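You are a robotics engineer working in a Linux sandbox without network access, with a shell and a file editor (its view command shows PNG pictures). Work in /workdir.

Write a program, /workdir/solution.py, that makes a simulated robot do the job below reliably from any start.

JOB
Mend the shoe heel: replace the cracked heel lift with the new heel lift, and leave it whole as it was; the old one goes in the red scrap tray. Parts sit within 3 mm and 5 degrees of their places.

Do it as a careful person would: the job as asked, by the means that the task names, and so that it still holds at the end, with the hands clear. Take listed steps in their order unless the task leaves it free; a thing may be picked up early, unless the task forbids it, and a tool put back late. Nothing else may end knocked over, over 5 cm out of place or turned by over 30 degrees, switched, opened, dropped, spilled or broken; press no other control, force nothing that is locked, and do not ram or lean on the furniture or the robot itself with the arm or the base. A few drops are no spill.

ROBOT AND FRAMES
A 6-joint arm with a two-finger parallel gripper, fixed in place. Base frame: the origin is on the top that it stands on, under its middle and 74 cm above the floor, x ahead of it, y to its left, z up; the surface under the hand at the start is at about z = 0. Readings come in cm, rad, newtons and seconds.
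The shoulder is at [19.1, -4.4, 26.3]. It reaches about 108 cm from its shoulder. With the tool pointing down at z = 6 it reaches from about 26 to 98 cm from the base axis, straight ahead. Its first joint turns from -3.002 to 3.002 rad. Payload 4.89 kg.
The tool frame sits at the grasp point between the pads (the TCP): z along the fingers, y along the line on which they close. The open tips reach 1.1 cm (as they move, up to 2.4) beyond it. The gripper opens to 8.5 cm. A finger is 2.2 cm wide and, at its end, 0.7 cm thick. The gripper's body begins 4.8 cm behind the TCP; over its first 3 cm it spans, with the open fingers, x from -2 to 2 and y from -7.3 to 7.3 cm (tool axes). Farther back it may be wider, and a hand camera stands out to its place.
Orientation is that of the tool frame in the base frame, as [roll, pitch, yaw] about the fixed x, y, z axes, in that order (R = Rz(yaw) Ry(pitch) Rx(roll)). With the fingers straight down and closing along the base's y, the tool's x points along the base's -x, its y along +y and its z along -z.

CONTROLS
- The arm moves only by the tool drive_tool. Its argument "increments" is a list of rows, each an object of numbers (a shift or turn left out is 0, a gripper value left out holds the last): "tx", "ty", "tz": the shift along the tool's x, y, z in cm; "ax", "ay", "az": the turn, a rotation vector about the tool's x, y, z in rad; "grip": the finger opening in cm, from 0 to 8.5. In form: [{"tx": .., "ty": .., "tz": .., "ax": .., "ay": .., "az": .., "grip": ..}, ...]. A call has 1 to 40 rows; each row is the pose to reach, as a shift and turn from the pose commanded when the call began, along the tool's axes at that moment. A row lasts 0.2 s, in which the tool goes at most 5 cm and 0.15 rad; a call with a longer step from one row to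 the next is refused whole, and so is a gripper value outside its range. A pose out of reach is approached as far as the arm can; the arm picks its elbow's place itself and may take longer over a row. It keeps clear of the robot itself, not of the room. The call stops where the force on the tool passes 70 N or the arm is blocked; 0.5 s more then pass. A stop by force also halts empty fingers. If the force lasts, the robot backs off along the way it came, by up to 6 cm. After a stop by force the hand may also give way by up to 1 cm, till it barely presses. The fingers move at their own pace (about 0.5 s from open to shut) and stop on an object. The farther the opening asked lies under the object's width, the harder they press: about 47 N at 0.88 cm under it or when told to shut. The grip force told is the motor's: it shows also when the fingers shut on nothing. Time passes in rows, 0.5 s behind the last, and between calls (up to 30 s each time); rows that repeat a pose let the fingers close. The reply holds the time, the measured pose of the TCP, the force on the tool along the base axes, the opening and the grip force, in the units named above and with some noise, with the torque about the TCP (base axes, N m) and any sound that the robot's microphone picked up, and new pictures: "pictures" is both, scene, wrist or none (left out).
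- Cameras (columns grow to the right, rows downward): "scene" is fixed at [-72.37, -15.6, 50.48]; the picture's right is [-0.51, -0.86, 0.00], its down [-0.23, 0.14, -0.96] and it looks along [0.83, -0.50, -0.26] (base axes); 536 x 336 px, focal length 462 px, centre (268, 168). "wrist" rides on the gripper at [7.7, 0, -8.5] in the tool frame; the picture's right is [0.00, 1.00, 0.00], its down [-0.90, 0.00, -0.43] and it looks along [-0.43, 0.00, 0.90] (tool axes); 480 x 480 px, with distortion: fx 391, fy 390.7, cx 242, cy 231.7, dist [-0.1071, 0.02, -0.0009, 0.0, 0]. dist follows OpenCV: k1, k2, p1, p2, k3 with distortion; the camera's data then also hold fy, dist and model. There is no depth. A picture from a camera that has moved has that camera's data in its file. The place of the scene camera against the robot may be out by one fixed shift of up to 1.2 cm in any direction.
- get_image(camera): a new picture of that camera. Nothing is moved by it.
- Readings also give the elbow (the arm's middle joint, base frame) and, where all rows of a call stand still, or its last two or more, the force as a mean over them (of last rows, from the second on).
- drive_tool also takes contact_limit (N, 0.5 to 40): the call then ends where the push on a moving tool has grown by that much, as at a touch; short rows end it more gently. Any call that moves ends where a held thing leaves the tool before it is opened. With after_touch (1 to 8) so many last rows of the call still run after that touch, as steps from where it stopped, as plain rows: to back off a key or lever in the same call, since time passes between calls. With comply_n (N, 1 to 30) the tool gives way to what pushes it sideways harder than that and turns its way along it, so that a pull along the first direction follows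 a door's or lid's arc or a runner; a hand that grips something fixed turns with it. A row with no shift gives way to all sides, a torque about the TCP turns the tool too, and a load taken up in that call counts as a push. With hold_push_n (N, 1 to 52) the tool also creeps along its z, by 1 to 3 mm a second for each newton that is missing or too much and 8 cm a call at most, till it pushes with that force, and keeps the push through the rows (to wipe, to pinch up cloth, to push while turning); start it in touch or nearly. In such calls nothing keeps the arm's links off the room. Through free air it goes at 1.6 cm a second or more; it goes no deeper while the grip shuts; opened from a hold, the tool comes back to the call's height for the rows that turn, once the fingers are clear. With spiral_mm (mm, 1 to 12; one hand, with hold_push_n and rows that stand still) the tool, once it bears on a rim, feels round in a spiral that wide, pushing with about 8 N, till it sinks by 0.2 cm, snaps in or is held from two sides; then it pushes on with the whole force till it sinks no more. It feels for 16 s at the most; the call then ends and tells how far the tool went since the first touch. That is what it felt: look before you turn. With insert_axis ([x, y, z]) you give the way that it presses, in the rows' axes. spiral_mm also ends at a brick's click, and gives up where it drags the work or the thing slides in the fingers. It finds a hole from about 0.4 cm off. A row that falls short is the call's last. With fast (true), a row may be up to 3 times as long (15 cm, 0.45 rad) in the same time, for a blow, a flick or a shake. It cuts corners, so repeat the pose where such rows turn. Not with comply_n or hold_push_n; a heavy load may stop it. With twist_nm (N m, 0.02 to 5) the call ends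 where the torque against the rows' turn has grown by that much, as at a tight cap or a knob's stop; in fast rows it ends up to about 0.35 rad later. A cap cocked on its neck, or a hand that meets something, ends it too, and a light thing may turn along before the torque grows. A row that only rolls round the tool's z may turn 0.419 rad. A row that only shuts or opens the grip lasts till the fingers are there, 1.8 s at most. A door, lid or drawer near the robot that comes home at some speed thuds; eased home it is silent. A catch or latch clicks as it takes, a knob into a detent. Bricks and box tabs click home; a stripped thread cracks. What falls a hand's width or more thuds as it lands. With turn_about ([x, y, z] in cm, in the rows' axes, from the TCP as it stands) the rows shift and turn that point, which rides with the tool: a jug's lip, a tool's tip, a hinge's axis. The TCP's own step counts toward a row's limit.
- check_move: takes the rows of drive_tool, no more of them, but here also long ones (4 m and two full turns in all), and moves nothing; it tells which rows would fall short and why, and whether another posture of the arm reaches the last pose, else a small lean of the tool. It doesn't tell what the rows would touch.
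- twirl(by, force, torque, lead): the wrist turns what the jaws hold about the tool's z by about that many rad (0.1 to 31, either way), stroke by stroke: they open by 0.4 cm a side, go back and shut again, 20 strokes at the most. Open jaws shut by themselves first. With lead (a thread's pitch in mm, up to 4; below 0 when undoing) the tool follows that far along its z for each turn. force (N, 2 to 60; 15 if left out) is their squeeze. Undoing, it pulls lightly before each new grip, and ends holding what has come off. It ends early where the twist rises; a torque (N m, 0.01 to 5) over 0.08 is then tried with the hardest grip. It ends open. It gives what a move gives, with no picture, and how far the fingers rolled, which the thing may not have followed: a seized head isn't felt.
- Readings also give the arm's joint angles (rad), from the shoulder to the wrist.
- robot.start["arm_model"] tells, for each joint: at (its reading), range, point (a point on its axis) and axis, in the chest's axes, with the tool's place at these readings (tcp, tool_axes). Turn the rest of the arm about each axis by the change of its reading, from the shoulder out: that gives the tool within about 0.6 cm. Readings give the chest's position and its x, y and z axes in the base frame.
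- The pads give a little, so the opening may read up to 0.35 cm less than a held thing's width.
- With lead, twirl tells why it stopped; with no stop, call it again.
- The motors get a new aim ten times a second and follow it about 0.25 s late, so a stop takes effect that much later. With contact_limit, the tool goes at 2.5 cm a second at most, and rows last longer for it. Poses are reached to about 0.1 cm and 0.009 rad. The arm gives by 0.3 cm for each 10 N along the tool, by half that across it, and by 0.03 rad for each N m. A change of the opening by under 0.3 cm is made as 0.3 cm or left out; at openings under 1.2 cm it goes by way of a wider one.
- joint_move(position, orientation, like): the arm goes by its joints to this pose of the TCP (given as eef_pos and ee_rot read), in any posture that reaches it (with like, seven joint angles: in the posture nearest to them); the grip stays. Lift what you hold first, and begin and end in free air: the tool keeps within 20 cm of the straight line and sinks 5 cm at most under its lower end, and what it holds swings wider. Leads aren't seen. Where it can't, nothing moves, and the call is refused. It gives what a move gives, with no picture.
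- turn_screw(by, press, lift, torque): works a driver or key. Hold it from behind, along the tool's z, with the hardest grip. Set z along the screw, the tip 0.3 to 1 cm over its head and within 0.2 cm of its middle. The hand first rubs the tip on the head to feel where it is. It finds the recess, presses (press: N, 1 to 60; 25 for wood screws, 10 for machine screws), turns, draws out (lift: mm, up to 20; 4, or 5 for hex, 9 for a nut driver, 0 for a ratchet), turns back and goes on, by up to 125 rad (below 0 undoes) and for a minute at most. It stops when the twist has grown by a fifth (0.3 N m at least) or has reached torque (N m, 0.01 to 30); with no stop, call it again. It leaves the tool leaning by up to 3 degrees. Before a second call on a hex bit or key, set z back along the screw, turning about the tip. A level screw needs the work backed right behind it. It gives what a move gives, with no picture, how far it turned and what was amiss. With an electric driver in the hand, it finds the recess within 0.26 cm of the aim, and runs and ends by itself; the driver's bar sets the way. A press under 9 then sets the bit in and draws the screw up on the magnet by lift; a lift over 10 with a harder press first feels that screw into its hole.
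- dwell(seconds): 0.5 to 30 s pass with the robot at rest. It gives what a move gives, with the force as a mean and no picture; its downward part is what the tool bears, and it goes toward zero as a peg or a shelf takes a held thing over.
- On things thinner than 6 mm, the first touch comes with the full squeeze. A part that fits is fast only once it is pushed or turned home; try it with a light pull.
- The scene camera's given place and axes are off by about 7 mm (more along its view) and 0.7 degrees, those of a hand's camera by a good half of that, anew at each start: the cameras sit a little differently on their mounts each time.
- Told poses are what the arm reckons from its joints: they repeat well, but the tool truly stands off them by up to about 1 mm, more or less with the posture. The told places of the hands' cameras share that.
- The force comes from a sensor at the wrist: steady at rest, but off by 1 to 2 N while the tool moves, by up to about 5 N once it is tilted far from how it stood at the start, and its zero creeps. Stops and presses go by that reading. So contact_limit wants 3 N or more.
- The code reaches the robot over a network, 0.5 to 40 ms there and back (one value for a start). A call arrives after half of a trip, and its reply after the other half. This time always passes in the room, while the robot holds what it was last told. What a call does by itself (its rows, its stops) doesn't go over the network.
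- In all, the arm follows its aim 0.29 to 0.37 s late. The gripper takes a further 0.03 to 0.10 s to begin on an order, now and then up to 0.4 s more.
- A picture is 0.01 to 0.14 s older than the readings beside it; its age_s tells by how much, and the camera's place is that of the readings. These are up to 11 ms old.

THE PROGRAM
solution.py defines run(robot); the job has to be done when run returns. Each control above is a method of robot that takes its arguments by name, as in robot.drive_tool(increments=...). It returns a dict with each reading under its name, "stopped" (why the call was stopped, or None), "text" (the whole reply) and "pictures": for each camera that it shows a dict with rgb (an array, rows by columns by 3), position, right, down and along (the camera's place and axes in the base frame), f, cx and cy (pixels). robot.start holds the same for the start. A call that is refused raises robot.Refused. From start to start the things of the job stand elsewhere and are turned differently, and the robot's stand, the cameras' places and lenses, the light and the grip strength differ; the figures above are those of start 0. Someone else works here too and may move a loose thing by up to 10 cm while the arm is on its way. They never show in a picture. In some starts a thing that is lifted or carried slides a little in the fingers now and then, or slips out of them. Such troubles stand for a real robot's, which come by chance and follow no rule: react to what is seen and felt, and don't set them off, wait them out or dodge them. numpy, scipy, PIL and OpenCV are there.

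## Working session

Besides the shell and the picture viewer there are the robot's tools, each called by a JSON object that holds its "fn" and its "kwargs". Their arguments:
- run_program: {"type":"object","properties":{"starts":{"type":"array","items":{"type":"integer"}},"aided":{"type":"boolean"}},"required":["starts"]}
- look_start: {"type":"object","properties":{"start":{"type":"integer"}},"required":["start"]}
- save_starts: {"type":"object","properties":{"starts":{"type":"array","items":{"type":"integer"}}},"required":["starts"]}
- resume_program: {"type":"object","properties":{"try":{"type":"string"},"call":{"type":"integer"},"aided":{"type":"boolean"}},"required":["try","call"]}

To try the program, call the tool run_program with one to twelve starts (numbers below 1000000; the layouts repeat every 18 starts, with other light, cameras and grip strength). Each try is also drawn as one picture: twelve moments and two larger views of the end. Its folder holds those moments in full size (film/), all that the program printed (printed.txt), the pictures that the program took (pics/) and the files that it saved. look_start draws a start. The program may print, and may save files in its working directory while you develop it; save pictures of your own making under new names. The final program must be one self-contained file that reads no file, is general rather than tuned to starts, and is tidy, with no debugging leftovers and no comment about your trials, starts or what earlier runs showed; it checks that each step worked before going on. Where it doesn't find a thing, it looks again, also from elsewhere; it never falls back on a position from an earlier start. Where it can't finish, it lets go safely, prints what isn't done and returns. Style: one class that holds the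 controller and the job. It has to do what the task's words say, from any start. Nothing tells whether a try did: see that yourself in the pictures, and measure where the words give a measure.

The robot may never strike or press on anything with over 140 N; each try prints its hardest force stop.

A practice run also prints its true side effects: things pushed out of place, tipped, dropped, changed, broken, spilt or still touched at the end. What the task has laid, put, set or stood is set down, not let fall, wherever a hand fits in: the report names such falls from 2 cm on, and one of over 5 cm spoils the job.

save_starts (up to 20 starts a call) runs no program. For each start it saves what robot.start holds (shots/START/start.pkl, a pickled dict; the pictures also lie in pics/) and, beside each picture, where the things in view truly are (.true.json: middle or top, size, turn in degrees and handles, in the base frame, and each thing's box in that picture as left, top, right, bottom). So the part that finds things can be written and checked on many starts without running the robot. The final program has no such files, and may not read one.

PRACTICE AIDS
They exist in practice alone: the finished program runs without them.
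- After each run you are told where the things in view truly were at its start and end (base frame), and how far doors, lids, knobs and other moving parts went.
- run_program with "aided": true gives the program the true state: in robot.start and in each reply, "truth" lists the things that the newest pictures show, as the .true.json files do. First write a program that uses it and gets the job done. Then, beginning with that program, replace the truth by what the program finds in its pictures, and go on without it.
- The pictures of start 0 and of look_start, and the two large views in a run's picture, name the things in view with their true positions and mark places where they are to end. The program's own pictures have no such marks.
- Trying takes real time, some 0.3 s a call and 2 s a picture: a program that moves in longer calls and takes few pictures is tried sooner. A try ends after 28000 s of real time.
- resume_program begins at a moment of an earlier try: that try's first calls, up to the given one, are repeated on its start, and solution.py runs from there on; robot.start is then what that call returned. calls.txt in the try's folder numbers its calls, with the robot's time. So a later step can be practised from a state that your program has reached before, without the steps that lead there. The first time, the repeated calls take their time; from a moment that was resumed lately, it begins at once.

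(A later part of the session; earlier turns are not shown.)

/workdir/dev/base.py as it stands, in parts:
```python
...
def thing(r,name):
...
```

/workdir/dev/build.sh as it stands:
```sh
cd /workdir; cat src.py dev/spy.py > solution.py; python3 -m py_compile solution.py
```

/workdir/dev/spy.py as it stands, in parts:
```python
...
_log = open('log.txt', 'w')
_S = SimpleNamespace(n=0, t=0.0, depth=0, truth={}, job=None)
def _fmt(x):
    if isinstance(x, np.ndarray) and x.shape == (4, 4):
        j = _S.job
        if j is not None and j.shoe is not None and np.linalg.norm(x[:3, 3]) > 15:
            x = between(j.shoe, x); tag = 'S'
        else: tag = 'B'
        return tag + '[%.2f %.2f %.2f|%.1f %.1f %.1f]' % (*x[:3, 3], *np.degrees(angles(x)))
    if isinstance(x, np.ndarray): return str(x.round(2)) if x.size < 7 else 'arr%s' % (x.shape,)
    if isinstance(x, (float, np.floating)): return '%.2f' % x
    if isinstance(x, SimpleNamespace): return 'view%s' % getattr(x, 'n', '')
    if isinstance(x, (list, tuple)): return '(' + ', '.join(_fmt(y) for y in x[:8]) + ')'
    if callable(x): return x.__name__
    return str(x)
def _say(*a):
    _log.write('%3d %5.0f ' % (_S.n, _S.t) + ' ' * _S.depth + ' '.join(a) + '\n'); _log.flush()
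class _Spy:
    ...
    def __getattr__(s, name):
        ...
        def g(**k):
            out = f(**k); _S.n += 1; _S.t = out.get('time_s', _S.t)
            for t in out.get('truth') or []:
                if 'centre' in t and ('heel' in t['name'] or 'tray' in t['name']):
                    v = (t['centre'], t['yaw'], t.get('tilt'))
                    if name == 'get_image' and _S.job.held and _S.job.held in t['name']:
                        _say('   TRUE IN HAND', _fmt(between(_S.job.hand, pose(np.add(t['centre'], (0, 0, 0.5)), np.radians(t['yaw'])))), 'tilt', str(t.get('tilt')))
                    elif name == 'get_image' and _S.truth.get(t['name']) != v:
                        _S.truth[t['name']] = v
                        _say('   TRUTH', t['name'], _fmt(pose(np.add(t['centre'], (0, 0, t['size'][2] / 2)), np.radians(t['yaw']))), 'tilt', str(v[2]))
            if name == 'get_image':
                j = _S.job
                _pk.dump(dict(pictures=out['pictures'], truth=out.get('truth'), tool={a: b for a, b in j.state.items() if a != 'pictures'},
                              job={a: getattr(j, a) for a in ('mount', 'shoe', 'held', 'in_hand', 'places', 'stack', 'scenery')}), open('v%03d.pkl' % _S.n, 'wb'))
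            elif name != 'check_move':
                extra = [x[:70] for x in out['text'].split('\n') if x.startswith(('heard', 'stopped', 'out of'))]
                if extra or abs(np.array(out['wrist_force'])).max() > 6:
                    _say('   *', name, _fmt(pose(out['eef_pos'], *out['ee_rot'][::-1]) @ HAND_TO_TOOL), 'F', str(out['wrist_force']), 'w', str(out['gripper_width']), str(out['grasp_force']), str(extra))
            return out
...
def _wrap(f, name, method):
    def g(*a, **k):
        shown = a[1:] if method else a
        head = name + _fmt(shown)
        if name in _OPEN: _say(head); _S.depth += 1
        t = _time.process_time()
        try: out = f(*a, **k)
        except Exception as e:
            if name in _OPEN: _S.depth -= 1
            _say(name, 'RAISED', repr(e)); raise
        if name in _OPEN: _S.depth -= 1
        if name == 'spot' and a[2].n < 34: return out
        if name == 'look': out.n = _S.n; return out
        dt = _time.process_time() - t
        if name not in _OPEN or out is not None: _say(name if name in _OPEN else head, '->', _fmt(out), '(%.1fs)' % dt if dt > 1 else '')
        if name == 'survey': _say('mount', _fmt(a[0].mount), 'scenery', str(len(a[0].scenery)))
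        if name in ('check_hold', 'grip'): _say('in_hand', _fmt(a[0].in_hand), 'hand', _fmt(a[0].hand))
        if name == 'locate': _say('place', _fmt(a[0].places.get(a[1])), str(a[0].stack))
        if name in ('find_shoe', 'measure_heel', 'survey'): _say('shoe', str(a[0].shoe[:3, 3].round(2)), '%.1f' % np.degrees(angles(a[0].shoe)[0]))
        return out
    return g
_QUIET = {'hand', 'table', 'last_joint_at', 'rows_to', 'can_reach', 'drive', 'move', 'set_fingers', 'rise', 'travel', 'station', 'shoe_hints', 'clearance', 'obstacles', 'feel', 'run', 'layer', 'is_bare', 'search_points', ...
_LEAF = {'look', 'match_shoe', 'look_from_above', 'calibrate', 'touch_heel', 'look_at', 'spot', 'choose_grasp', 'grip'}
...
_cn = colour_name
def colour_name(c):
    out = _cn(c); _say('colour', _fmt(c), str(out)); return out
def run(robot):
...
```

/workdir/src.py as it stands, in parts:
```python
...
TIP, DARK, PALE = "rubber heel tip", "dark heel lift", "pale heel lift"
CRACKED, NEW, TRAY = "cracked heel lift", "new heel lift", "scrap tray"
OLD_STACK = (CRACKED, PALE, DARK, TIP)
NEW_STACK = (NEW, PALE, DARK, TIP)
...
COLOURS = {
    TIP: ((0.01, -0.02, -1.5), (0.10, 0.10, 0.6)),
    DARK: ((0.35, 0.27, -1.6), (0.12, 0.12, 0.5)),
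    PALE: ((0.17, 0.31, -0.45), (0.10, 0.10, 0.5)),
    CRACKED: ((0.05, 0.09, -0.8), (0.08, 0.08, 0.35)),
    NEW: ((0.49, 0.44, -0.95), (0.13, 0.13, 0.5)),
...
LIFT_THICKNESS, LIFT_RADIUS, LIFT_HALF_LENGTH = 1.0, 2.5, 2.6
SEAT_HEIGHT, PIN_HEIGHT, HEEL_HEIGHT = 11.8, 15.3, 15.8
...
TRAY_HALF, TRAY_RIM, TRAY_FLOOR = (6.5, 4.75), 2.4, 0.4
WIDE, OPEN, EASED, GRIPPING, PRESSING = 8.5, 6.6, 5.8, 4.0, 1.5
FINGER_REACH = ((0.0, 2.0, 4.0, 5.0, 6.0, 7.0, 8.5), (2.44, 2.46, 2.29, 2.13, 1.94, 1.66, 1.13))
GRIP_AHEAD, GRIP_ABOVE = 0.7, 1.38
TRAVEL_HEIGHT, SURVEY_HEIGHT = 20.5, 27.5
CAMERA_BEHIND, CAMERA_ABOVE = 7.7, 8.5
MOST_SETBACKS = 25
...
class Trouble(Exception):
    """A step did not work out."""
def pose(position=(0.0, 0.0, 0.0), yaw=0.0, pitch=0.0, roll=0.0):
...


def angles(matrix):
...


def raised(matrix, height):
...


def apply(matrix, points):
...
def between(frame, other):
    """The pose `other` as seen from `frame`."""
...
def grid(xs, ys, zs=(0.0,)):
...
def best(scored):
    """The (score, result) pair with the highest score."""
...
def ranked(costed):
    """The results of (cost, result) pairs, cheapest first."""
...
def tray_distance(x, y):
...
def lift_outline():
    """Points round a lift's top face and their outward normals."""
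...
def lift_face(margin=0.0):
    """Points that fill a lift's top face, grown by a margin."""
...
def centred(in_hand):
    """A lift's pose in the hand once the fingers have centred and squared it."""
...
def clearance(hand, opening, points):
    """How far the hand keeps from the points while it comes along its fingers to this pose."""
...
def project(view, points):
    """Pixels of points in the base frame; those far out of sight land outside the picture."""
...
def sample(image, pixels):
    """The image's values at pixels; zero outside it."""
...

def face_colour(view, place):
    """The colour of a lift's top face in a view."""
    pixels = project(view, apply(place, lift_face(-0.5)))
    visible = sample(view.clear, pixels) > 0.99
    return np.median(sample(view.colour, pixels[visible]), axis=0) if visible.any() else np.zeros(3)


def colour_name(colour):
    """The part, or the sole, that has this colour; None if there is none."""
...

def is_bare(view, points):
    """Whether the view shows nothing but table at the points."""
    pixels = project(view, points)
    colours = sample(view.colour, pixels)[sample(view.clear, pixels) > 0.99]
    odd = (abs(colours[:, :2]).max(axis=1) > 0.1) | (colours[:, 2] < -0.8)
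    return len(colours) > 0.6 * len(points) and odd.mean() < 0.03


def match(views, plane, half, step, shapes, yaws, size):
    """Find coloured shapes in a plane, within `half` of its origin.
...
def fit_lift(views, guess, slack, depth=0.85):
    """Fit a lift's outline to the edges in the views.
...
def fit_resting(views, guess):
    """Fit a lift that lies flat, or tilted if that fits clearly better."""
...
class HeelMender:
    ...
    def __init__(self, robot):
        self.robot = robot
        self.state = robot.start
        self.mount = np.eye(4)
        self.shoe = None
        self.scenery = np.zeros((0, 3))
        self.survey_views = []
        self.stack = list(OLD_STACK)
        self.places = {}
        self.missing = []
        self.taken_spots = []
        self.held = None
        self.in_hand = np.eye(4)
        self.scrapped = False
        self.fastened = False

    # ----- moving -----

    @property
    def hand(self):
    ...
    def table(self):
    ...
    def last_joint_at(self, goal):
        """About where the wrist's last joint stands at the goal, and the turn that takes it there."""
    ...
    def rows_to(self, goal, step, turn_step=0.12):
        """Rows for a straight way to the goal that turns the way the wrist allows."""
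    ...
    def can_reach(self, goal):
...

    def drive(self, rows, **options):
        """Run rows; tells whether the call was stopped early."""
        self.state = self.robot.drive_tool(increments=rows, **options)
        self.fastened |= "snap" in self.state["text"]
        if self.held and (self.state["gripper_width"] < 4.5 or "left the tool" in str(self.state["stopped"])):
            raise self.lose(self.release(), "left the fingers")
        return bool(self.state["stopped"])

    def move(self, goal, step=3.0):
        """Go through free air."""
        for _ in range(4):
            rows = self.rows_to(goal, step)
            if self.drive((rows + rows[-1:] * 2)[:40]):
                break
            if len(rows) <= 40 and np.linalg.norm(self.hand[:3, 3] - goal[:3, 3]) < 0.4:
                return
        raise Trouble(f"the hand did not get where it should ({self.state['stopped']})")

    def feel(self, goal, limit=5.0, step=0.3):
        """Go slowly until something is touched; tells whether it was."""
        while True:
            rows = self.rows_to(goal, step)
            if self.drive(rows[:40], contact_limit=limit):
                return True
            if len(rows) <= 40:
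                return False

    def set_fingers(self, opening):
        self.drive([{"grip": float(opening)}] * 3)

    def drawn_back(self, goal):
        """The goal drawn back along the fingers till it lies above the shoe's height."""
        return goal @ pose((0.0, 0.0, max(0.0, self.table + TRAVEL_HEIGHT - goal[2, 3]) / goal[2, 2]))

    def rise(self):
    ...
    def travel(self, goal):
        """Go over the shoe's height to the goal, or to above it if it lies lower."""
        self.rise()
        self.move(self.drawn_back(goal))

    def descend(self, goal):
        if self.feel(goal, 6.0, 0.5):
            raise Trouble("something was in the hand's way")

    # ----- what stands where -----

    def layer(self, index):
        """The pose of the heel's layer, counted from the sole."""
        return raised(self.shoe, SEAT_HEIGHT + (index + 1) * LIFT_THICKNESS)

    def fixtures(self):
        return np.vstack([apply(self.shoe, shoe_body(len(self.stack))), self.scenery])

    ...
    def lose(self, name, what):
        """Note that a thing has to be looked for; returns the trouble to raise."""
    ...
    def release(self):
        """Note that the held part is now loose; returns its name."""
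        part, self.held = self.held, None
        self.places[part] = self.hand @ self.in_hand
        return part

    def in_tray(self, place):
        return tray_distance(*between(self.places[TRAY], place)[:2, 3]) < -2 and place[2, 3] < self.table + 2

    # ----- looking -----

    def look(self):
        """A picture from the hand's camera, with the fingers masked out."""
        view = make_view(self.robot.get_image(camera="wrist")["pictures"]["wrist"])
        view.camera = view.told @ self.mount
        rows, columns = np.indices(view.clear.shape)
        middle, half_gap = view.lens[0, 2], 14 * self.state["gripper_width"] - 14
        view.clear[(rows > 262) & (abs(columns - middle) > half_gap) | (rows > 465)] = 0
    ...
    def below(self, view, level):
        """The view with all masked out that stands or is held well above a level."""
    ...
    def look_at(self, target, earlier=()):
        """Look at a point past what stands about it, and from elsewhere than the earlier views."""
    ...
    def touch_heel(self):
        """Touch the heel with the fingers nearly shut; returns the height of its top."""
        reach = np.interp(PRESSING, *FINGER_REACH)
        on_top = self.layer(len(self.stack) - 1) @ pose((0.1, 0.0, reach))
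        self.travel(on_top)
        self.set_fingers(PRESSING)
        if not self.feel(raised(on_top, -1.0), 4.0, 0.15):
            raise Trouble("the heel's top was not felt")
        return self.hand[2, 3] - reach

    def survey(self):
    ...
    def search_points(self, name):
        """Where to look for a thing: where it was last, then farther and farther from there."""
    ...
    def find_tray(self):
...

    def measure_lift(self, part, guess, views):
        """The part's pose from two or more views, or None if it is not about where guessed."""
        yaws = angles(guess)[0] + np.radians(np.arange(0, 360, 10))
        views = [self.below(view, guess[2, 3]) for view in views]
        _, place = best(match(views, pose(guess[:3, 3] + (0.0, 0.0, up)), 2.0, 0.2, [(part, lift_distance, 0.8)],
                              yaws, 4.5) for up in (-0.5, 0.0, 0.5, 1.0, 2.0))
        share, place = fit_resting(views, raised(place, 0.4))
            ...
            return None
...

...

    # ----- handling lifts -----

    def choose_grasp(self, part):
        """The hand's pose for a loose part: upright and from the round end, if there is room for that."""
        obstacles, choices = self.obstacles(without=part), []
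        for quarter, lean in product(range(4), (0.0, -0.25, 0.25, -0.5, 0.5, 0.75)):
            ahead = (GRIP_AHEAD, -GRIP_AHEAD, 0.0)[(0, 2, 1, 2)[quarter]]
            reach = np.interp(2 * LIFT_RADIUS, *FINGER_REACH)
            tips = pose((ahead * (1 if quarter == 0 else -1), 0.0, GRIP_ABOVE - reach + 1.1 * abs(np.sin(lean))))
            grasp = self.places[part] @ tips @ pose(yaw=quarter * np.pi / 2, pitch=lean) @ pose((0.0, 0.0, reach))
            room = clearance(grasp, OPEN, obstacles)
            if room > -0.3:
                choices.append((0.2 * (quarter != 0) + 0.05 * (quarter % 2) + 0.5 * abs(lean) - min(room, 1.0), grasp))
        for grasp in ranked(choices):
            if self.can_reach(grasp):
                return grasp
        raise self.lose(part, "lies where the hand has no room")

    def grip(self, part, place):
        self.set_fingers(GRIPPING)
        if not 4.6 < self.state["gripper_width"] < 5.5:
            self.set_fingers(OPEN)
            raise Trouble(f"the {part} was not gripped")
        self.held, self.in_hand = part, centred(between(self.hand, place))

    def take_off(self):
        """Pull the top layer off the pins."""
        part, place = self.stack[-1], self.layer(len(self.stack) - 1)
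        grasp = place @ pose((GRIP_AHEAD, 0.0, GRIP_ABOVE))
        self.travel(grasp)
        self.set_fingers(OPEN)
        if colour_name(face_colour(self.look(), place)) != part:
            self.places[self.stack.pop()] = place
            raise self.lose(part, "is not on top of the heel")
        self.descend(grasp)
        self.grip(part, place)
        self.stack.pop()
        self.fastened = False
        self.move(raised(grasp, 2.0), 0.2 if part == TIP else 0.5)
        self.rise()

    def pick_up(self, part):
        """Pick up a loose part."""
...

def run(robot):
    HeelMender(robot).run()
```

```bash
cd /workdir && for s in 0 1 3 4 5 6 7 8; do echo == $s; awk '/put_on\(\)/{c=12} /pick_up|press_home/{c=0} c>0{print; c--}' runs/012_start$s/log.txt | grep -E "TRUE IN|in_hand|drive_tool" | cut -c10-105 | sed 's/  */ /g; s/hand S.*//; s/drive_tool//' | paste -s -d' ' | sed 's/ TRUE IN HAND/\n/g'; done
```

```text
== 0

 B[-0.78 0.03 -1.38|-0.0 0.5 0.2] tilt 0  in_hand B[-0.76 0.00 -1.36|0.0 -0.4 0.0]   *  S[0.81 0.01 14.20|-0.2 0.4 0.1] F [-0.2, 0.5, 1.1] w 5.0 42.3 ['stopped in row 
 B[-0.87 -0.03 -1.20|-0.6 -0.1 -0.2] tilt 0  in_hand B[-0.74 0.00 -1.36|0.0 -2.0 0.0]   *  S[0.89 -0.03 15.19|0.1 1.9 -0.1] F [0.8, -0.9, -0.6] w 5.0 42.6 ['stopped in r 
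 B[-0.72 -0.04 -1.36|0.9 0.0 -0.0] tilt 0  in_hand B[-0.72 0.00 -1.33|0.0 -0.7 0.0]   *  S[0.69 0.01 16.16|0.1 0.6 -0.1] F [0.5, 0.4, 0.9] w 5.0 41.9 ['stopped in row  
 B[-0.66 -0.00 -1.37|0.3 -0.3 0.1] tilt 0  in_hand B[-0.67 0.00 -1.38|0.0 0.2 0.0]   *  S[0.69 0.01 17.32|-0.1 -0.2 0.2] F [0.1, 0.4, 0.7] w 5.0 44.9 ['stopped in row
== 1

 B[-0.77 -0.03 -1.34|-0.1 -0.1 -0.0] tilt 0  in_hand B[-0.67 0.00 -1.35|0.0 -0.8 0.0]   *  S[0.67 0.05 14.18|-0.3 0.7 -0.1] F [0.7, 0.1, 1.5] w 4.99 33.0 ['stopped in ro 
 B[-0.84 -0.03 -1.31|0.9 0.5 0.2] tilt 1  in_hand B[-0.73 0.00 -1.38|0.0 0.6 0.0]   *  S[0.74 -0.00 15.22|-0.0 -0.4 -0.2] F [-0.5, 0.0, 1.4] w 4.99 33.3 ['stopped in 
 B[-0.79 0.05 -1.20|0.1 0.2 0.0] tilt 0  in_hand B[-0.70 0.00 -1.32|0.0 -1.1 0.0]   *  S[0.72 0.01 16.22|0.0 1.2 0.4] F [0.6, 0.5, 1.2] w 4.99 33.2 ['stopped in row  
 B[-0.80 -0.03 -1.34|0.1 0.1 0.4] tilt 1  in_hand B[-0.74 0.00 -1.44|0.0 0.0 0.0]   *  S[0.71 0.01 17.38|0.0 -0.1 0.3] F [0.0, -0.1, 1.2] w 4.99 37.3 ['stopped in ro
== 3

 B[-0.75 0.08 -1.45|0.3 0.1 0.0] tilt 0  in_hand B[-0.75 0.00 -1.44|0.0 -0.8 0.0]   *  S[0.75 -0.04 14.31|0.0 0.9 -0.2] F [-1.0, 0.7, 0.7] w 5.02 43.9 ['stopped in r 
 B[-0.74 0.06 -1.45|-0.0 0.2 0.2] tilt 0  in_hand B[-0.75 0.00 -1.40|0.0 0.6 0.0]   *  S[0.72 0.02 15.25|0.0 -0.6 0.1] F [0.1, 0.0, 0.9] w 5.02 43.8 ['stopped in row 
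 B[-0.62 -0.00 -1.28|0.1 0.0 -0.0] tilt 0  in_hand B[-0.65 0.00 -1.33|0.0 -1.1 0.0]   *  S[0.66 -0.05 16.20|-0.1 1.1 -0.1] F [-0.8, 0.7, 1.1] w 5.02 44.1 ['stopped in  
 B[-0.70 0.03 -1.38|0.1 -0.1 -0.1] tilt 0  in_hand B[-0.69 0.00 -1.38|0.0 0.5 0.0]   *  S[0.69 0.01 17.46|-0.1 -0.6 0.0] F [-0.7, 0.2, 0.2] w 5.02 49.3 ['stopped in r
== 4

 B[-0.65 -0.05 -1.24|-0.2 -0.5 -0.1] tilt 0  in_hand B[-0.71 0.00 -1.36|0.0 -0.7 0.0]   *  S[0.73 -0.02 14.14|-0.2 0.6 0.0] F [-0.4, -0.5, 0.1] w 5.01 39.4 ['stopped in  
 B[-0.70 0.02 -1.21|-0.2 -0.0 -0.1] tilt 0  in_hand B[-0.70 0.00 -1.32|0.0 1.3 0.0]   *  S[0.67 -0.02 15.14|0.2 -1.2 -0.2] F [-0.1, -1.1, -1.2] w 5.01 38.1 ['stopped i 
 B[-0.75 0.02 -1.35|0.3 0.3 -0.0] tilt 0  in_hand B[-0.76 0.00 -1.41|0.0 -0.2 0.0]   *  S[0.80 0.01 16.21|0.2 -0.0 0.2] F [0.0, -0.5, 0.1] w 5.01 38.3 ['stopped in ro 
 B[-0.60 0.01 -1.38|-0.3 0.0 0.0] tilt 0  in_hand B[-0.67 0.00 -1.51|0.0 1.1 0.0]   *  S[0.63 0.02 17.41|0.2 -1.2 0.2] F [-0.4, -0.4, 0.1] w 5.01 42.5 ['stopped in r
== 5

 B[-0.62 0.01 -1.41|0.4 -0.1 0.1] tilt 3  in_hand B[-0.71 0.00 -1.35|0.0 -2.0 0.0]   *  S[0.70 0.00 14.20|0.1 2.3 -0.2] F [0.3, 0.2, 0.3] w 4.99 39.1 ['stopped in row 
 B[-0.65 0.08 -1.36|0.4 0.1 -0.1] tilt 0  in_hand B[-0.66 0.00 -1.34|0.0 1.1 0.0]   *  S[0.61 -0.03 15.18|-0.1 -1.2 0.1] F [1.1, 1.1, 1.5] w 4.99 39.6 ['stopped in r 
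 B[-0.65 0.01 -1.32|-0.5 0.4 -0.1] tilt 0  in_hand B[-0.72 0.00 -1.32|0.0 -0.2 0.0]   *  S[0.71 0.02 16.14|0.2 0.0 -0.0] F [0.2, 0.7, 1.5] w 4.99 39.0 ['stopped in row 
 B[-0.61 -0.04 -1.43|-0.3 -0.0 -0.0] tilt 0  in_hand B[-0.67 0.00 -1.41|0.0 0.3 0.0]   *  S[0.65 -0.01 17.33|0.2 -0.4 0.2] F [-0.1, 0.9, 1.6] w 4.99 43.9 ['stopped in r
== 6

 B[-0.68 0.06 -1.30|0.2 -0.4 -0.2] tilt 0  in_hand B[-0.74 0.00 -1.36|0.0 -1.2 0.0]   *  S[0.75 0.01 14.17|-0.1 1.3 -0.1] F [-0.4, 0.3, 1.0] w 5.0 40.6 ['stopped in ro 
 B[-0.68 0.06 -1.38|0.2 0.4 0.0] tilt 1  in_hand B[-0.71 0.00 -1.39|0.0 0.9 0.0]   *  S[0.72 -0.02 15.23|-0.1 -1.1 -0.1] F [-0.3, -0.1, 1.3] w 5.0 40.2 ['stopped in 
 B[-0.65 0.01 -1.42|-0.3 0.2 -0.3] tilt 1  in_hand B[-0.78 0.00 -1.42|0.0 -1.0 0.0]   *  S[0.81 -0.01 16.27|-0.1 1.1 -0.3] F [0.0, 0.5, 2.0] w 5.0 40.5 ['stopped in ro 
 B[-0.64 0.02 -1.36|0.2 0.0 -0.2] tilt 0  in_hand B[-0.73 0.00 -1.37|0.0 -0.2 0.0]   *  S[0.71 0.06 17.27|-0.1 0.5 -0.1] F [-0.1, 0.2, 1.4] w 5.0 43.8 ['stopped in ro
== 7

 B[-0.70 -0.04 -1.41|-0.4 0.1 -0.2] tilt 1  in_hand B[-0.75 0.00 -1.42|0.0 -1.1 0.0]   *  S[0.77 -0.03 14.25|0.3 1.0 -0.3] F [0.3, 0.2, 1.1] w 5.01 39.7 ['stopped in ro 
 B[-0.71 0.02 -1.37|0.5 -0.1 0.1] tilt 0  in_hand B[-0.66 0.00 -1.40|0.0 -0.1 0.0]   *  S[0.66 0.03 15.19|0.2 0.1 0.1] F [0.9, -0.1, 1.4] w 5.01 39.7 ['stopped in row 
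 B[-0.68 0.02 -1.39|-0.2 0.2 -0.1] tilt 0  in_hand B[-0.73 0.00 -1.42|0.0 -0.8 0.0]   *  S[0.76 0.01 16.27|0.0 0.9 0.2] F [0.5, 0.3, 1.6] w 5.01 39.6 ['stopped in row  
 B[-0.71 0.02 -1.40|-0.5 -0.2 0.1] tilt 0  in_hand B[-0.68 0.00 -1.45|0.0 0.0 0.0]   *  S[0.63 -0.00 17.37|0.1 0.1 0.2] F [0.3, 0.5, 1.8] w 5.01 43.7 ['stopped in row
== 8

 B[-0.64 0.01 -1.40|0.2 0.0 -0.3] tilt 0  in_hand B[-0.65 0.00 -1.38|0.0 -1.1 0.0]   *  S[0.66 0.05 14.23|-0.1 0.9 0.2] F [0.0, 0.2, 0.6] w 5.02 33.5 ['stopped in row 
 B[-0.70 -0.03 -1.46|0.2 0.4 0.1] tilt 0  in_hand B[-0.62 0.00 -1.37|0.0 1.3 0.0]   *  S[0.59 0.03 15.22|-0.2 -1.4 -0.0] F [0.0, -0.1, -0.2] w 5.02 32.9 ['stopped in 
 B[-0.69 -0.03 -1.49|-0.2 0.1 0.3] tilt 0  in_hand B[-0.70 0.00 -1.47|0.0 -1.2 0.0]   *  S[0.73 0.03 16.31|-0.2 1.2 0.1] F [0.3, -0.2, 0.5] w 5.02 32.8 ['stopped in ro 
 B[-0.71 -0.05 -1.45|0.3 -0.3 -0.1] tilt 0  in_hand B[-0.69 0.00 -1.40|0.0 0.2 0.0]   *  S[0.66 0.01 17.35|0.2 -0.3 -0.3] F [0.5, -0.4, 0.8] w 5.02 37.1 ['stopped in r
```

```bash
cd /workdir && cp src.py dev/src_v2.py && python3 - <<'E'
s=open('src.py').read()
def swap(start,end,new):
    global s
    a=s.index(start); b=s.index(end,a); s=s[:a]+new+s[b:]

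swap('    def drive(self','    def set_fingers','''    def drive(self, rows, **options):
        """Run rows; tells whether a touch or a blockage ended them."""
        try:
            self.state = self.robot.drive_tool(increments=rows, **options)
        except self.robot.Refused as refusal:
            raise Trouble(f"a move was refused ({refusal})") from refusal
        self.fastened |= "snap" in self.state["text"]
        emptied = "left the tool" in str(self.state["stopped"])
        if self.held and (emptied or self.state["gripper_width"] < 4.5):
            raise self.lose(self.release(), "left the fingers")
        return bool(self.state["stopped"]) and not emptied

    def advance(self, goal, step, **options):
        """Go straight to the goal by `step` cm a row; tells whether something was met on the way."""
        for _ in range(4):
            rows = self.rows_to(goal, step)
            if self.drive((rows + rows[-1:] * 2)[:40], **options):
                return True
            if len(rows) <= 40 and np.linalg.norm(self.hand[:3, 3] - goal[:3, 3]) < 0.4:
                return False
        raise Trouble("the hand did not get where it should")

    def move(self, goal, step=3.0, **options):
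        if self.advance(goal, step, **options):
            raise Trouble("something was in the hand's way")

    def descend(self, goal):
        self.move(goal, 0.5, contact_limit=6.0)

    def feel(self, goal):
        """Go slowly until something is touched; tells whether it was."""
        return self.advance(goal, 0.15, contact_limit=4.5)

''')
swap('''    def descend(self, goal):
        if self.feel''','    # ----- what stands where','')
s=s.replace("self.feel(raised(on_top, -1.0), 4.0, 0.15)","self.feel(raised(on_top, -1.0))")
s=s.replace('''        self.set_fingers(PRESSING)
        if not self.feel(raised(on_top, -1.0)):''','''        self.set_fingers(PRESSING)
        if not self.feel(raised(on_top, -1.2)):''')

swap('    def in_tray(self','    # ----- looking','''    def on_table(self, place):
        return place[2, 3] < self.table + LIFT_THICKNESS + 0.05

    def in_tray(self, place):
        x, y, z = between(self.places[TRAY], place)[:3, 3]
        return tray_distance(x, y) < -2 and z < -0.5

    def beside_heel(self):
        """A lift's pose next to the heel's top, on the robot's side of the shoe."""
        side = np.sign(between(self.shoe, np.eye(4))[1, 3])
        return self.layer(3) @ pose((0.0, 8.0 * side, 0.0))

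''')

swap('    def measure_lift(self','    # ----- handling lifts','''    def identify(self, part, views, guesses):
        """The part's pose as two views show it, or None if it lies near none of the guesses."""
        fits = [fit_resting(views, guess) for guess in guesses]
        share, place = best(fit for fit in fits if part in [colour_name(view, fit[1]) for view in views])
        return place if share > 0.55 else None

    def match_levels(self, part, views, centre, half, heights):
        yaws = np.radians(np.arange(0, 360, 10))
        return [match(views, pose((*centre[:2], self.table + height)), half, 0.2, [(part, lift_distance, 0.8)],
                      yaws, 4.5) for height in heights]

    def find_on_shoe(self, part):
        middle = self.layer(2) @ pose((2.0, 0.0, 0.0))
        views = self.look_at(middle[:3, 3])
        views += self.look_at(middle[:3, 3], views)
        if len(views) < 2:
            return False
        guesses = [self.layer(index) for index in np.arange(len(self.stack), 3.6, 0.5)]
        matches = self.match_levels(part, views, middle[:3, 3], 7.0, np.arange(13.0, 17.1))
        place = self.identify(part, views, guesses + [guess for score, guess in matches if score > 0.2])
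        if place is None:
            return False
        self.places[part] = place
        error = between(self.layer(len(self.stack)), place)
        if np.linalg.norm(error[:3, 3]) < 0.35 and abs(angles(error)).max() < 0.1:
            self.stack.append(part)
            del self.places[part]
        return True

    def find_on_table(self, part):
        for target in self.search_points(part):
            views = self.look_at(target)
            score, guess = best(self.spot(part, view) for view in views)
            if score < 0.3:
                continue
            if np.linalg.norm(guess[:3, 3] - target) > 4:
                views = self.look_at(guess[:3, 3])
            views = [self.below(view, guess[2, 3]) for view in views + self.look_at(guess[:3, 3], views)]
            if len(views) < 2:
                continue
            _, guess = best(self.match_levels(part, views, guess[:3, 3], 2.0, (0.5, 1.0, 1.5, 2.0, 2.5, 3.0)))
            place = self.identify(part, views, [raised(guess, 0.4)])
            if place is not None:
                flat = pose((*place[:2, 3], self.table + LIFT_THICKNESS), angles(place)[0])
                self.places[part] = flat if place[2, 3] < flat[2, 3] + 0.22 else place
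                return True
        return False

    def locate(self, name):
        """Look for a missing thing."""
        self.rise()
        if not self.held:
            self.set_fingers(WIDE)
        if name == TRAY:
            found = self.find_tray()
        elif name in self.places and np.linalg.norm(between(self.layer(3), self.places[name])[:3, 3]) < 8:
            found = self.find_on_shoe(name) or self.find_on_table(name)
        else:
            found = self.find_on_table(name) or self.find_on_shoe(name)
        if not found:
            raise Trouble(f"the {name} was not found")
        self.missing.remove(name)

''')

swap('def face_colour(view','def is_bare','''def colour_name(view, place):
    """The part that has the colour of this top face; None if there is none."""
    pixels = project(view, apply(place, lift_face(-0.5)))
    colours = sample(view.colour, pixels)[sample(view.clear, pixels) > 0.99]
    if len(colours) < 20:
        return None
    colour = np.median(colours, axis=0)
    distance, name = min((np.linalg.norm((colour - COLOURS[name][0]) / COLOURS[name][1]), name)
                         for name in (*OLD_STACK, NEW))
    return name if distance < 3 else None


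''')

swap('    def choose_grasp(self','def run(robot)','''    def choose_grasp(self, part):
        """The hand's pose for a loose part, upright and from the round end where there is room; or None."""
        obstacles, choices = self.obstacles(without=part), []
        reach = np.interp(2 * LIFT_RADIUS, *FINGER_REACH)
        for quarter, lean in product(range(4), (0.0, -0.25, 0.25, -0.5, 0.5)):
            tips = pose((0.0 if quarter % 2 else GRIP_AHEAD, 0.0, GRIP_ABOVE - reach + 1.1 * abs(np.sin(lean))))
            grasp = self.places[part] @ tips @ pose(yaw=quarter * np.pi / 2, pitch=lean) @ pose((0.0, 0.0, reach))
            room = clearance(grasp, OPEN, obstacles)
            if room > 0:
                choices.append(((0.0, 0.25, 0.2, 0.25)[quarter] + 0.5 * abs(lean) - min(room, 1.0), grasp))
        return next(filter(self.can_reach, ranked(choices)), None)

    def drag(self, part):
        """Slide a part toward free room, with the fingers pressed on its top."""
        top, obstacles = self.places[part][:3, 3], self.obstacles(without=part)
        turns = np.radians(np.arange(0, 360, 30))
        near = cKDTree(obstacles[:, :2])
        _, way = best((near.query(top[:2] + np.outer((0.4, 1.0), way[:2]))[0].sum(), way)
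                      for way in 4.0 * np.column_stack([np.cos(turns), np.sin(turns), 0 * turns]))
        choices = []
        for heading, lean in product(turns, (0.0, 0.3, 0.6)):
            touch = pose(top, heading, lean) @ pose((0.0, 0.0, np.interp(PRESSING, *FINGER_REACH)))
            room = min(clearance(goal, PRESSING, obstacles) for goal in (touch, pose(way) @ touch))
            if room > 0:
                choices.append((0.5 * lean - min(room, 1.5), touch))
        touch = next(filter(self.can_reach, ranked(choices)), None)
        if touch is not None:
            self.travel(touch)
            self.set_fingers(PRESSING)
            self.descend(touch @ pose((0.0, 0.0, 2.0)))
            if self.feel(touch @ pose((0.0, 0.0, -0.5))):
                self.drive([{}] * 3 + self.rows_to(pose(way) @ self.hand, 0.3), hold_push_n=6)
                self.places[part] = pose(way) @ self.places[part]

    def grip(self, part, place):
        self.set_fingers(GRIPPING)
        if not 4.6 < self.state["gripper_width"] < 5.5:
            self.set_fingers(OPEN)
            raise Trouble(f"the {part} was not gripped")
        self.held, self.in_hand = part, centred(between(self.hand, place))

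    def check_top(self):
        """Make sure from above the heel that its top layer is the one it should be."""
        part, place = self.stack[-1], self.layer(len(self.stack) - 1)
        if colour_name(self.look(), place) != part:
            self.places[self.stack.pop()] = place
            raise self.lose(part, "is not on top of the heel")

    def grip_top(self):
        place = self.layer(len(self.stack) - 1)
        self.travel(place @ GRASP)
        self.set_fingers(OPEN)
        self.check_top()
        self.descend(place @ GRASP)
        self.grip(self.stack[-1], place)
        self.stack.pop()

    def take_off(self):
        """Pull the top layer off the pins."""
        self.grip_top()
        self.fastened = False
        self.move(raised(self.hand, 2.0), 0.2 if self.held == TIP else 0.5)
        self.travel(self.beside_heel() @ GRASP)

    def pick_up(self, part):
        """Pick up a loose part."""
        grasp = self.choose_grasp(part)
        self.missing.append(part)
        if grasp is None:
            self.drag(part)
            raise Trouble(f"the hand had no room at the {part}")
        hold = between(self.places[part], grasp)
        self.travel(grasp)
        self.set_fingers(OPEN)
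        self.descend(grasp @ pose((0.0, 0.0, 4.5)))
        view = self.below(self.look(), self.places[part][2, 3])
        share, place = fit_lift([view], self.places[part], (0.4, 0.4, 1e-3, 0.15, 1e-4, 1e-4))
        if share < 0.5 or colour_name(view, place) != part:
            raise Trouble(f"the {part} is not where it was")
        self.descend(place @ hold)
        self.grip(part, place)
        self.missing.remove(part)
        del self.places[part]
        self.rise()

    def set_down(self, goal, opening):
        """Lower the held part till it is borne, with the hand about at the goal, and let go."""
        self.descend(goal @ pose((0.0, 0.0, 1.8)))
        if not self.feel(raised(goal, -1.2)):
            raise Trouble(f"nothing bore the {self.held}")
        part = self.release()
        if self.hand[2, 3] > goal[2, 3] + 0.3:
            self.missing.append(part)
        self.set_fingers(opening)
        self.rise()

    def parking_spots(self):
        """Poses for the held part on free table, those near the heel and the robot first."""
        obstacles = self.obstacles()
        near = cKDTree(np.vstack([obstacles, *self.taken_spots])[:, :2])
        spots = grid(np.arange(-18.0, 24.1, 2.0), np.arange(-28.0, 28.1, 2.0), (LIFT_THICKNESS,))
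        views = [self.below(view, self.table) for view in self.survey_views]
        base = between(self.shoe, np.eye(4))[:3, 3]
        for spot in ranked((np.linalg.norm(spot) + 0.4 * np.linalg.norm(spot - base), spot) for spot in spots):
            if near.query(apply(self.shoe, spot)[:2])[0] < 7.5:
                continue
            for yaw in (0.0, 0.8, -0.8):
                place = self.shoe @ pose(spot, yaw)
                hands = [place @ np.linalg.inv(self.in_hand), place @ GRASP]
                ground = apply(raised(place, -LIFT_THICKNESS), lift_face(1.5))
                if (any(is_bare(view, ground) for view in views)
                        and all(clearance(hand, OPEN, obstacles) > 1.2 and self.can_reach(hand) for hand in hands)):
                    yield place
                    break

    def park(self):
        """Set the held part down on a bare spot of the table."""
        part, place = self.held, next(self.parking_spots(), None)
        if place is None:
            self.taken_spots = []
            raise Trouble("no free spot was found on the table")
        goal = place @ np.linalg.inv(self.in_hand)
        self.travel(goal)
        self.taken_spots.append(place[:3, 3])
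        if not is_bare(self.below(self.look(), self.table), apply(raised(place, -LIFT_THICKNESS), lift_face(1.0))):
            raise Trouble("a spot on the table was not free")
        self.set_down(goal, OPEN)
        self.taken_spots.pop()
        self.places[part] = place

    def scrap(self):
        """Set the cracked lift down in the tray."""
        self.missing.append(TRAY)
        self.locate(TRAY)
        obstacles, choices = self.obstacles(), []
        for x, y, yaw in product((-2, -1, 0, 1, 2), (-0.8, 0, 0.8), np.radians(np.arange(0, 360, 30))):
            place = pose((x, y, TRAY_FLOOR + LIFT_THICKNESS - TRAY_RIM), yaw)
            goal = self.places[TRAY] @ place @ np.linalg.inv(self.in_hand)
            inside = -tray_distance(*apply(place, lift_outline()[0]).T[:2]).max() - 0.5
            room = min(clearance(goal, EASED, obstacles), inside)
            if room > 0:
                choices.append((0.05 * abs(self.last_joint_at(goal)[1]) - min(room, 1.2), goal))
        goal = next(filter(self.can_reach, ranked(choices)), None)
        if goal is None:
            raise Trouble("the hand has no room at the tray")
        self.travel(goal)
        self.set_down(goal, EASED)
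        self.scrapped = True
        self.missing = [TRAY, CRACKED]

    def holds_well(self):
        """Whether the held part lies in the fingers so that it can go on the pins."""
        error = GRASP @ self.in_hand
        return abs(error[0, 3]) < 0.8 and abs(error[2, 3]) < 0.3 and abs(angles(error)).max() < 0.1

    def put_on(self):
        """Thread the held part on the pins."""
        self.travel(self.beside_heel() @ GRASP)
        share, seen = fit_lift([self.look()], self.hand @ self.in_hand, (0.5, 0.2, 0.05, 1e-4, 0.1, 1e-4))
        if share > 0.4:
            self.in_hand = centred(between(self.hand, seen))
        if share <= 0.4 or not self.holds_well():
            raise Trouble(f"the {self.held} has shifted in the fingers")
        goal = self.layer(len(self.stack)) @ np.linalg.inv(self.in_hand)
        self.travel(goal)
        self.descend(raised(goal, PIN_HEIGHT + 0.8 - SEAT_HEIGHT - len(self.stack) * LIFT_THICKNESS))
        self.feel(raised(goal, -0.5))
        if self.hand[2, 3] - goal[2, 3] > 0.32:
            self.drive([{}] * 3, hold_push_n=8, spiral_mm=4)
        if self.hand[2, 3] - goal[2, 3] > 0.32:
            raise Trouble(f"the {self.held} did not go on the pins")
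        self.stack.append(self.held)
        self.held = None
        self.set_fingers(OPEN)
        self.rise()
        self.check_top()

    def press_home(self):
        """Press the tip on till it snaps home; if no snap is heard, try it with a light pull."""
        if self.touch_heel() < self.table + HEEL_HEIGHT + 0.4:
            for _ in range(8):
                if self.fastened or self.state["wrist_force"][2] > 50:
                    break
                self.drive([{"tz": 0.1 * row} for row in range(1, 5)])
        self.rise()
        if not self.fastened:
            self.grip_top()
            self.fastened = self.advance(raised(self.hand, 0.8), 0.05, contact_limit=4.0)
            if not self.fastened:
                raise Trouble(f"the {TIP} did not snap home")
            self.stack.append(self.held)
            self.held = None
            self.set_fingers(OPEN)
            self.rise()

    def inspect(self):
        """Make sure that the heel stands as high as it did, and look at the tray once more."""
        error = self.touch_heel() - self.table - HEEL_HEIGHT
        self.rise()
        self.set_fingers(WIDE)
        if abs(error) > 0.25:
            self.fastened = False
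            raise Trouble("the heel is not as high as it was")
        self.check_top()
        self.inspected = True
        self.missing = [TRAY, CRACKED]

    # ----- the job -----

    def is_settled(self, name):
        place = self.places[name]
        return name == TRAY or self.on_table(place) or name == CRACKED and self.in_tray(place)

    def work(self):
        """Do the next thing that is to be done; tells whether there was one."""
        if self.held:
            self.park()
        elif self.missing:
            self.locate(self.missing[0])
        elif not all(map(self.is_settled, self.places)):
            self.pick_up(best((place[2, 3], name) for name, place in self.places.items() if not self.is_settled(name))[1])
        elif tuple(self.stack) != NEW_STACK[:len(self.stack)]:
            self.take_off()
            if self.held == CRACKED:
                self.scrap()
        elif not (self.scrapped and self.in_tray(self.places[CRACKED])):
            self.pick_up(CRACKED)
            self.scrap()
        elif len(self.stack) < len(NEW_STACK):
            self.pick_up(NEW_STACK[len(self.stack)])
            if self.holds_well():
                self.put_on()
        elif not self.fastened:
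            self.press_home()
        elif not self.inspected:
            self.inspect()
        else:
            return False
        return True

    def run(self):
        self.survey()
        self.missing = [TRAY, NEW]
        setbacks, last = 0, []
        while setbacks < 25 and (len(last) < 3 or len(set(last[-3:])) > 1 or 'left' in last[-1]):
            try:
                if not self.work():
                    return
            except Trouble as trouble:
                print(trouble)
                setbacks += 1
                last.append(str(trouble))


''')
s=s.replace('''        self.fastened = False

    # ----- moving''','''        self.fastened = False
        self.inspected = False

    # ----- moving''')
s=s.replace('''GRIP_AHEAD, GRIP_ABOVE = 0.7, 1.38
''','''GRIP_AHEAD, GRIP_ABOVE = 0.7, 1.38
GRASP = np.array([[1, 0, 0, GRIP_AHEAD], [0, 1, 0, 0], [0, 0, 1, GRIP_ABOVE], [0, 0, 0, 1]])
''')
s=s.replace('''        if self.held and (emptied or self.state["gripper_width"] < 4.5):
''','''        if self.held and (emptied or self.state["gripper_width"] < 4.5):
            self.scrapped &= self.held != CRACKED
''')
open('src.py','w').write(s)

s=open('dev/spy.py').read()
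s=s.replace("""def colour_name(c):
    out = _cn(c); _say('colour', _fmt(c), str(out)); return out""","""def colour_name(view, place):
    out = _cn(view, place)
    px = project(view, apply(place, lift_face(-0.5))); c = sample(view.colour, px)[sample(view.clear, px) > 0.99]
    _say('colour', _fmt(np.median(c, axis=0)) if len(c) else '', str(out)); return out""")
s=s.replace("'is_standard', 'map_scenery'}","'holds_well', 'map_scenery', 'advance', 'on_table', 'beside_heel', 'is_settled', 'match_levels', 'grip_top', 'check_top'}")
s=s.replace("if name in ('check_hold', 'grip')","if name in ('grip', 'put_on')")
s=s.replace("""            out = f(**k); _S.n += 1;""","""            j = _S.job
            if _DROP and name == 'drive_tool' and j.held and 'hold_push_n' not in k:
                rows = k['increments']
                length = np.linalg.norm([rows[-1].get(a, 0) for a in ('tx', 'ty', 'tz')])
                lateral = np.hypot(rows[-1].get('tx', 0), rows[-1].get('ty', 0)) > 3
                near = np.linalg.norm(between(j.shoe, j.hand)[:2, 3]) < 9
                if length > 1.5 and j.hand[2, 3] > j.table + 8 and _rng.random() < _DROP * (1.0 if lateral and near else 0.25):
                    i = _rng.integers(len(rows) - 2)
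                    f(increments=rows[:i] + [dict(r, grip=5.7) for r in rows[i:i + 2]]); f(increments=[{'grip': 5.7}] * 3)
                    k = dict(increments=[{'grip': 4.0}] * 2); _S.n += 2
                    _say('INJECTED DROP', j.held, _fmt(j.hand), 'row', str(i), 'of', str(len(rows)))
            out = f(**k); _S.n += 1;""")
s=s.replace("_S = SimpleNamespace","_DROP = DROPRATE\n_rng = np.random.default_rng()\n_S = SimpleNamespace")
s=s.replace("('heel' in t['name'] or 'tray' in t['name'])","('heel lift' in t['name'] or 'tip' in t['name'] or 'tray' in t['name'])")
open('dev/spy.py','w').write(s)
open('dev/build.sh','w').write('cd /workdir; cat src.py dev/spy.py | sed "s/DROPRATE/${1:-0}/" > solution.py; python3 -m py_compile solution.py\n')
E
sh dev/build.sh 0.3
cat > dev/drops.py <<'E'
import sys,re
for r in sys.argv[1:]:
    L=open('runs/%s/log.txt'%r).read().split('\n'); print('==',r,L[-2][:10])
    prev=None
    for i,l in enumerate(L):
        m=re.search(r'RAISED Trouble\((.*)\)$',l)
        if not m or (prev==(l[:4],m[1])): continue
        prev=(l[:4],m[1]); t=m[1].strip('\'"')
        line=l[:4]+t
        part=re.search(r'(rubber heel tip|\w+ heel lift)',t)
        if part and ('left the' in t or 'no room' in t or 'not where' in t):
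            for k in L[i:]:
                if 'TRUTH' in k and part[1] in k and '->' not in line: line+=' -> '+k[k.index('S['):]
                if re.search(r'^\s*\d+\s+\d+ place ',k): line+=' => '+k[k.index('place')+6:].split(" ['")[0].split(' []')[0]; break
                if 'not found' in k: break
        print(line.replace(' heel lift','').replace('left the fingers','fell').replace('rubber heel ',''))
E
```

```text
(no output)
```

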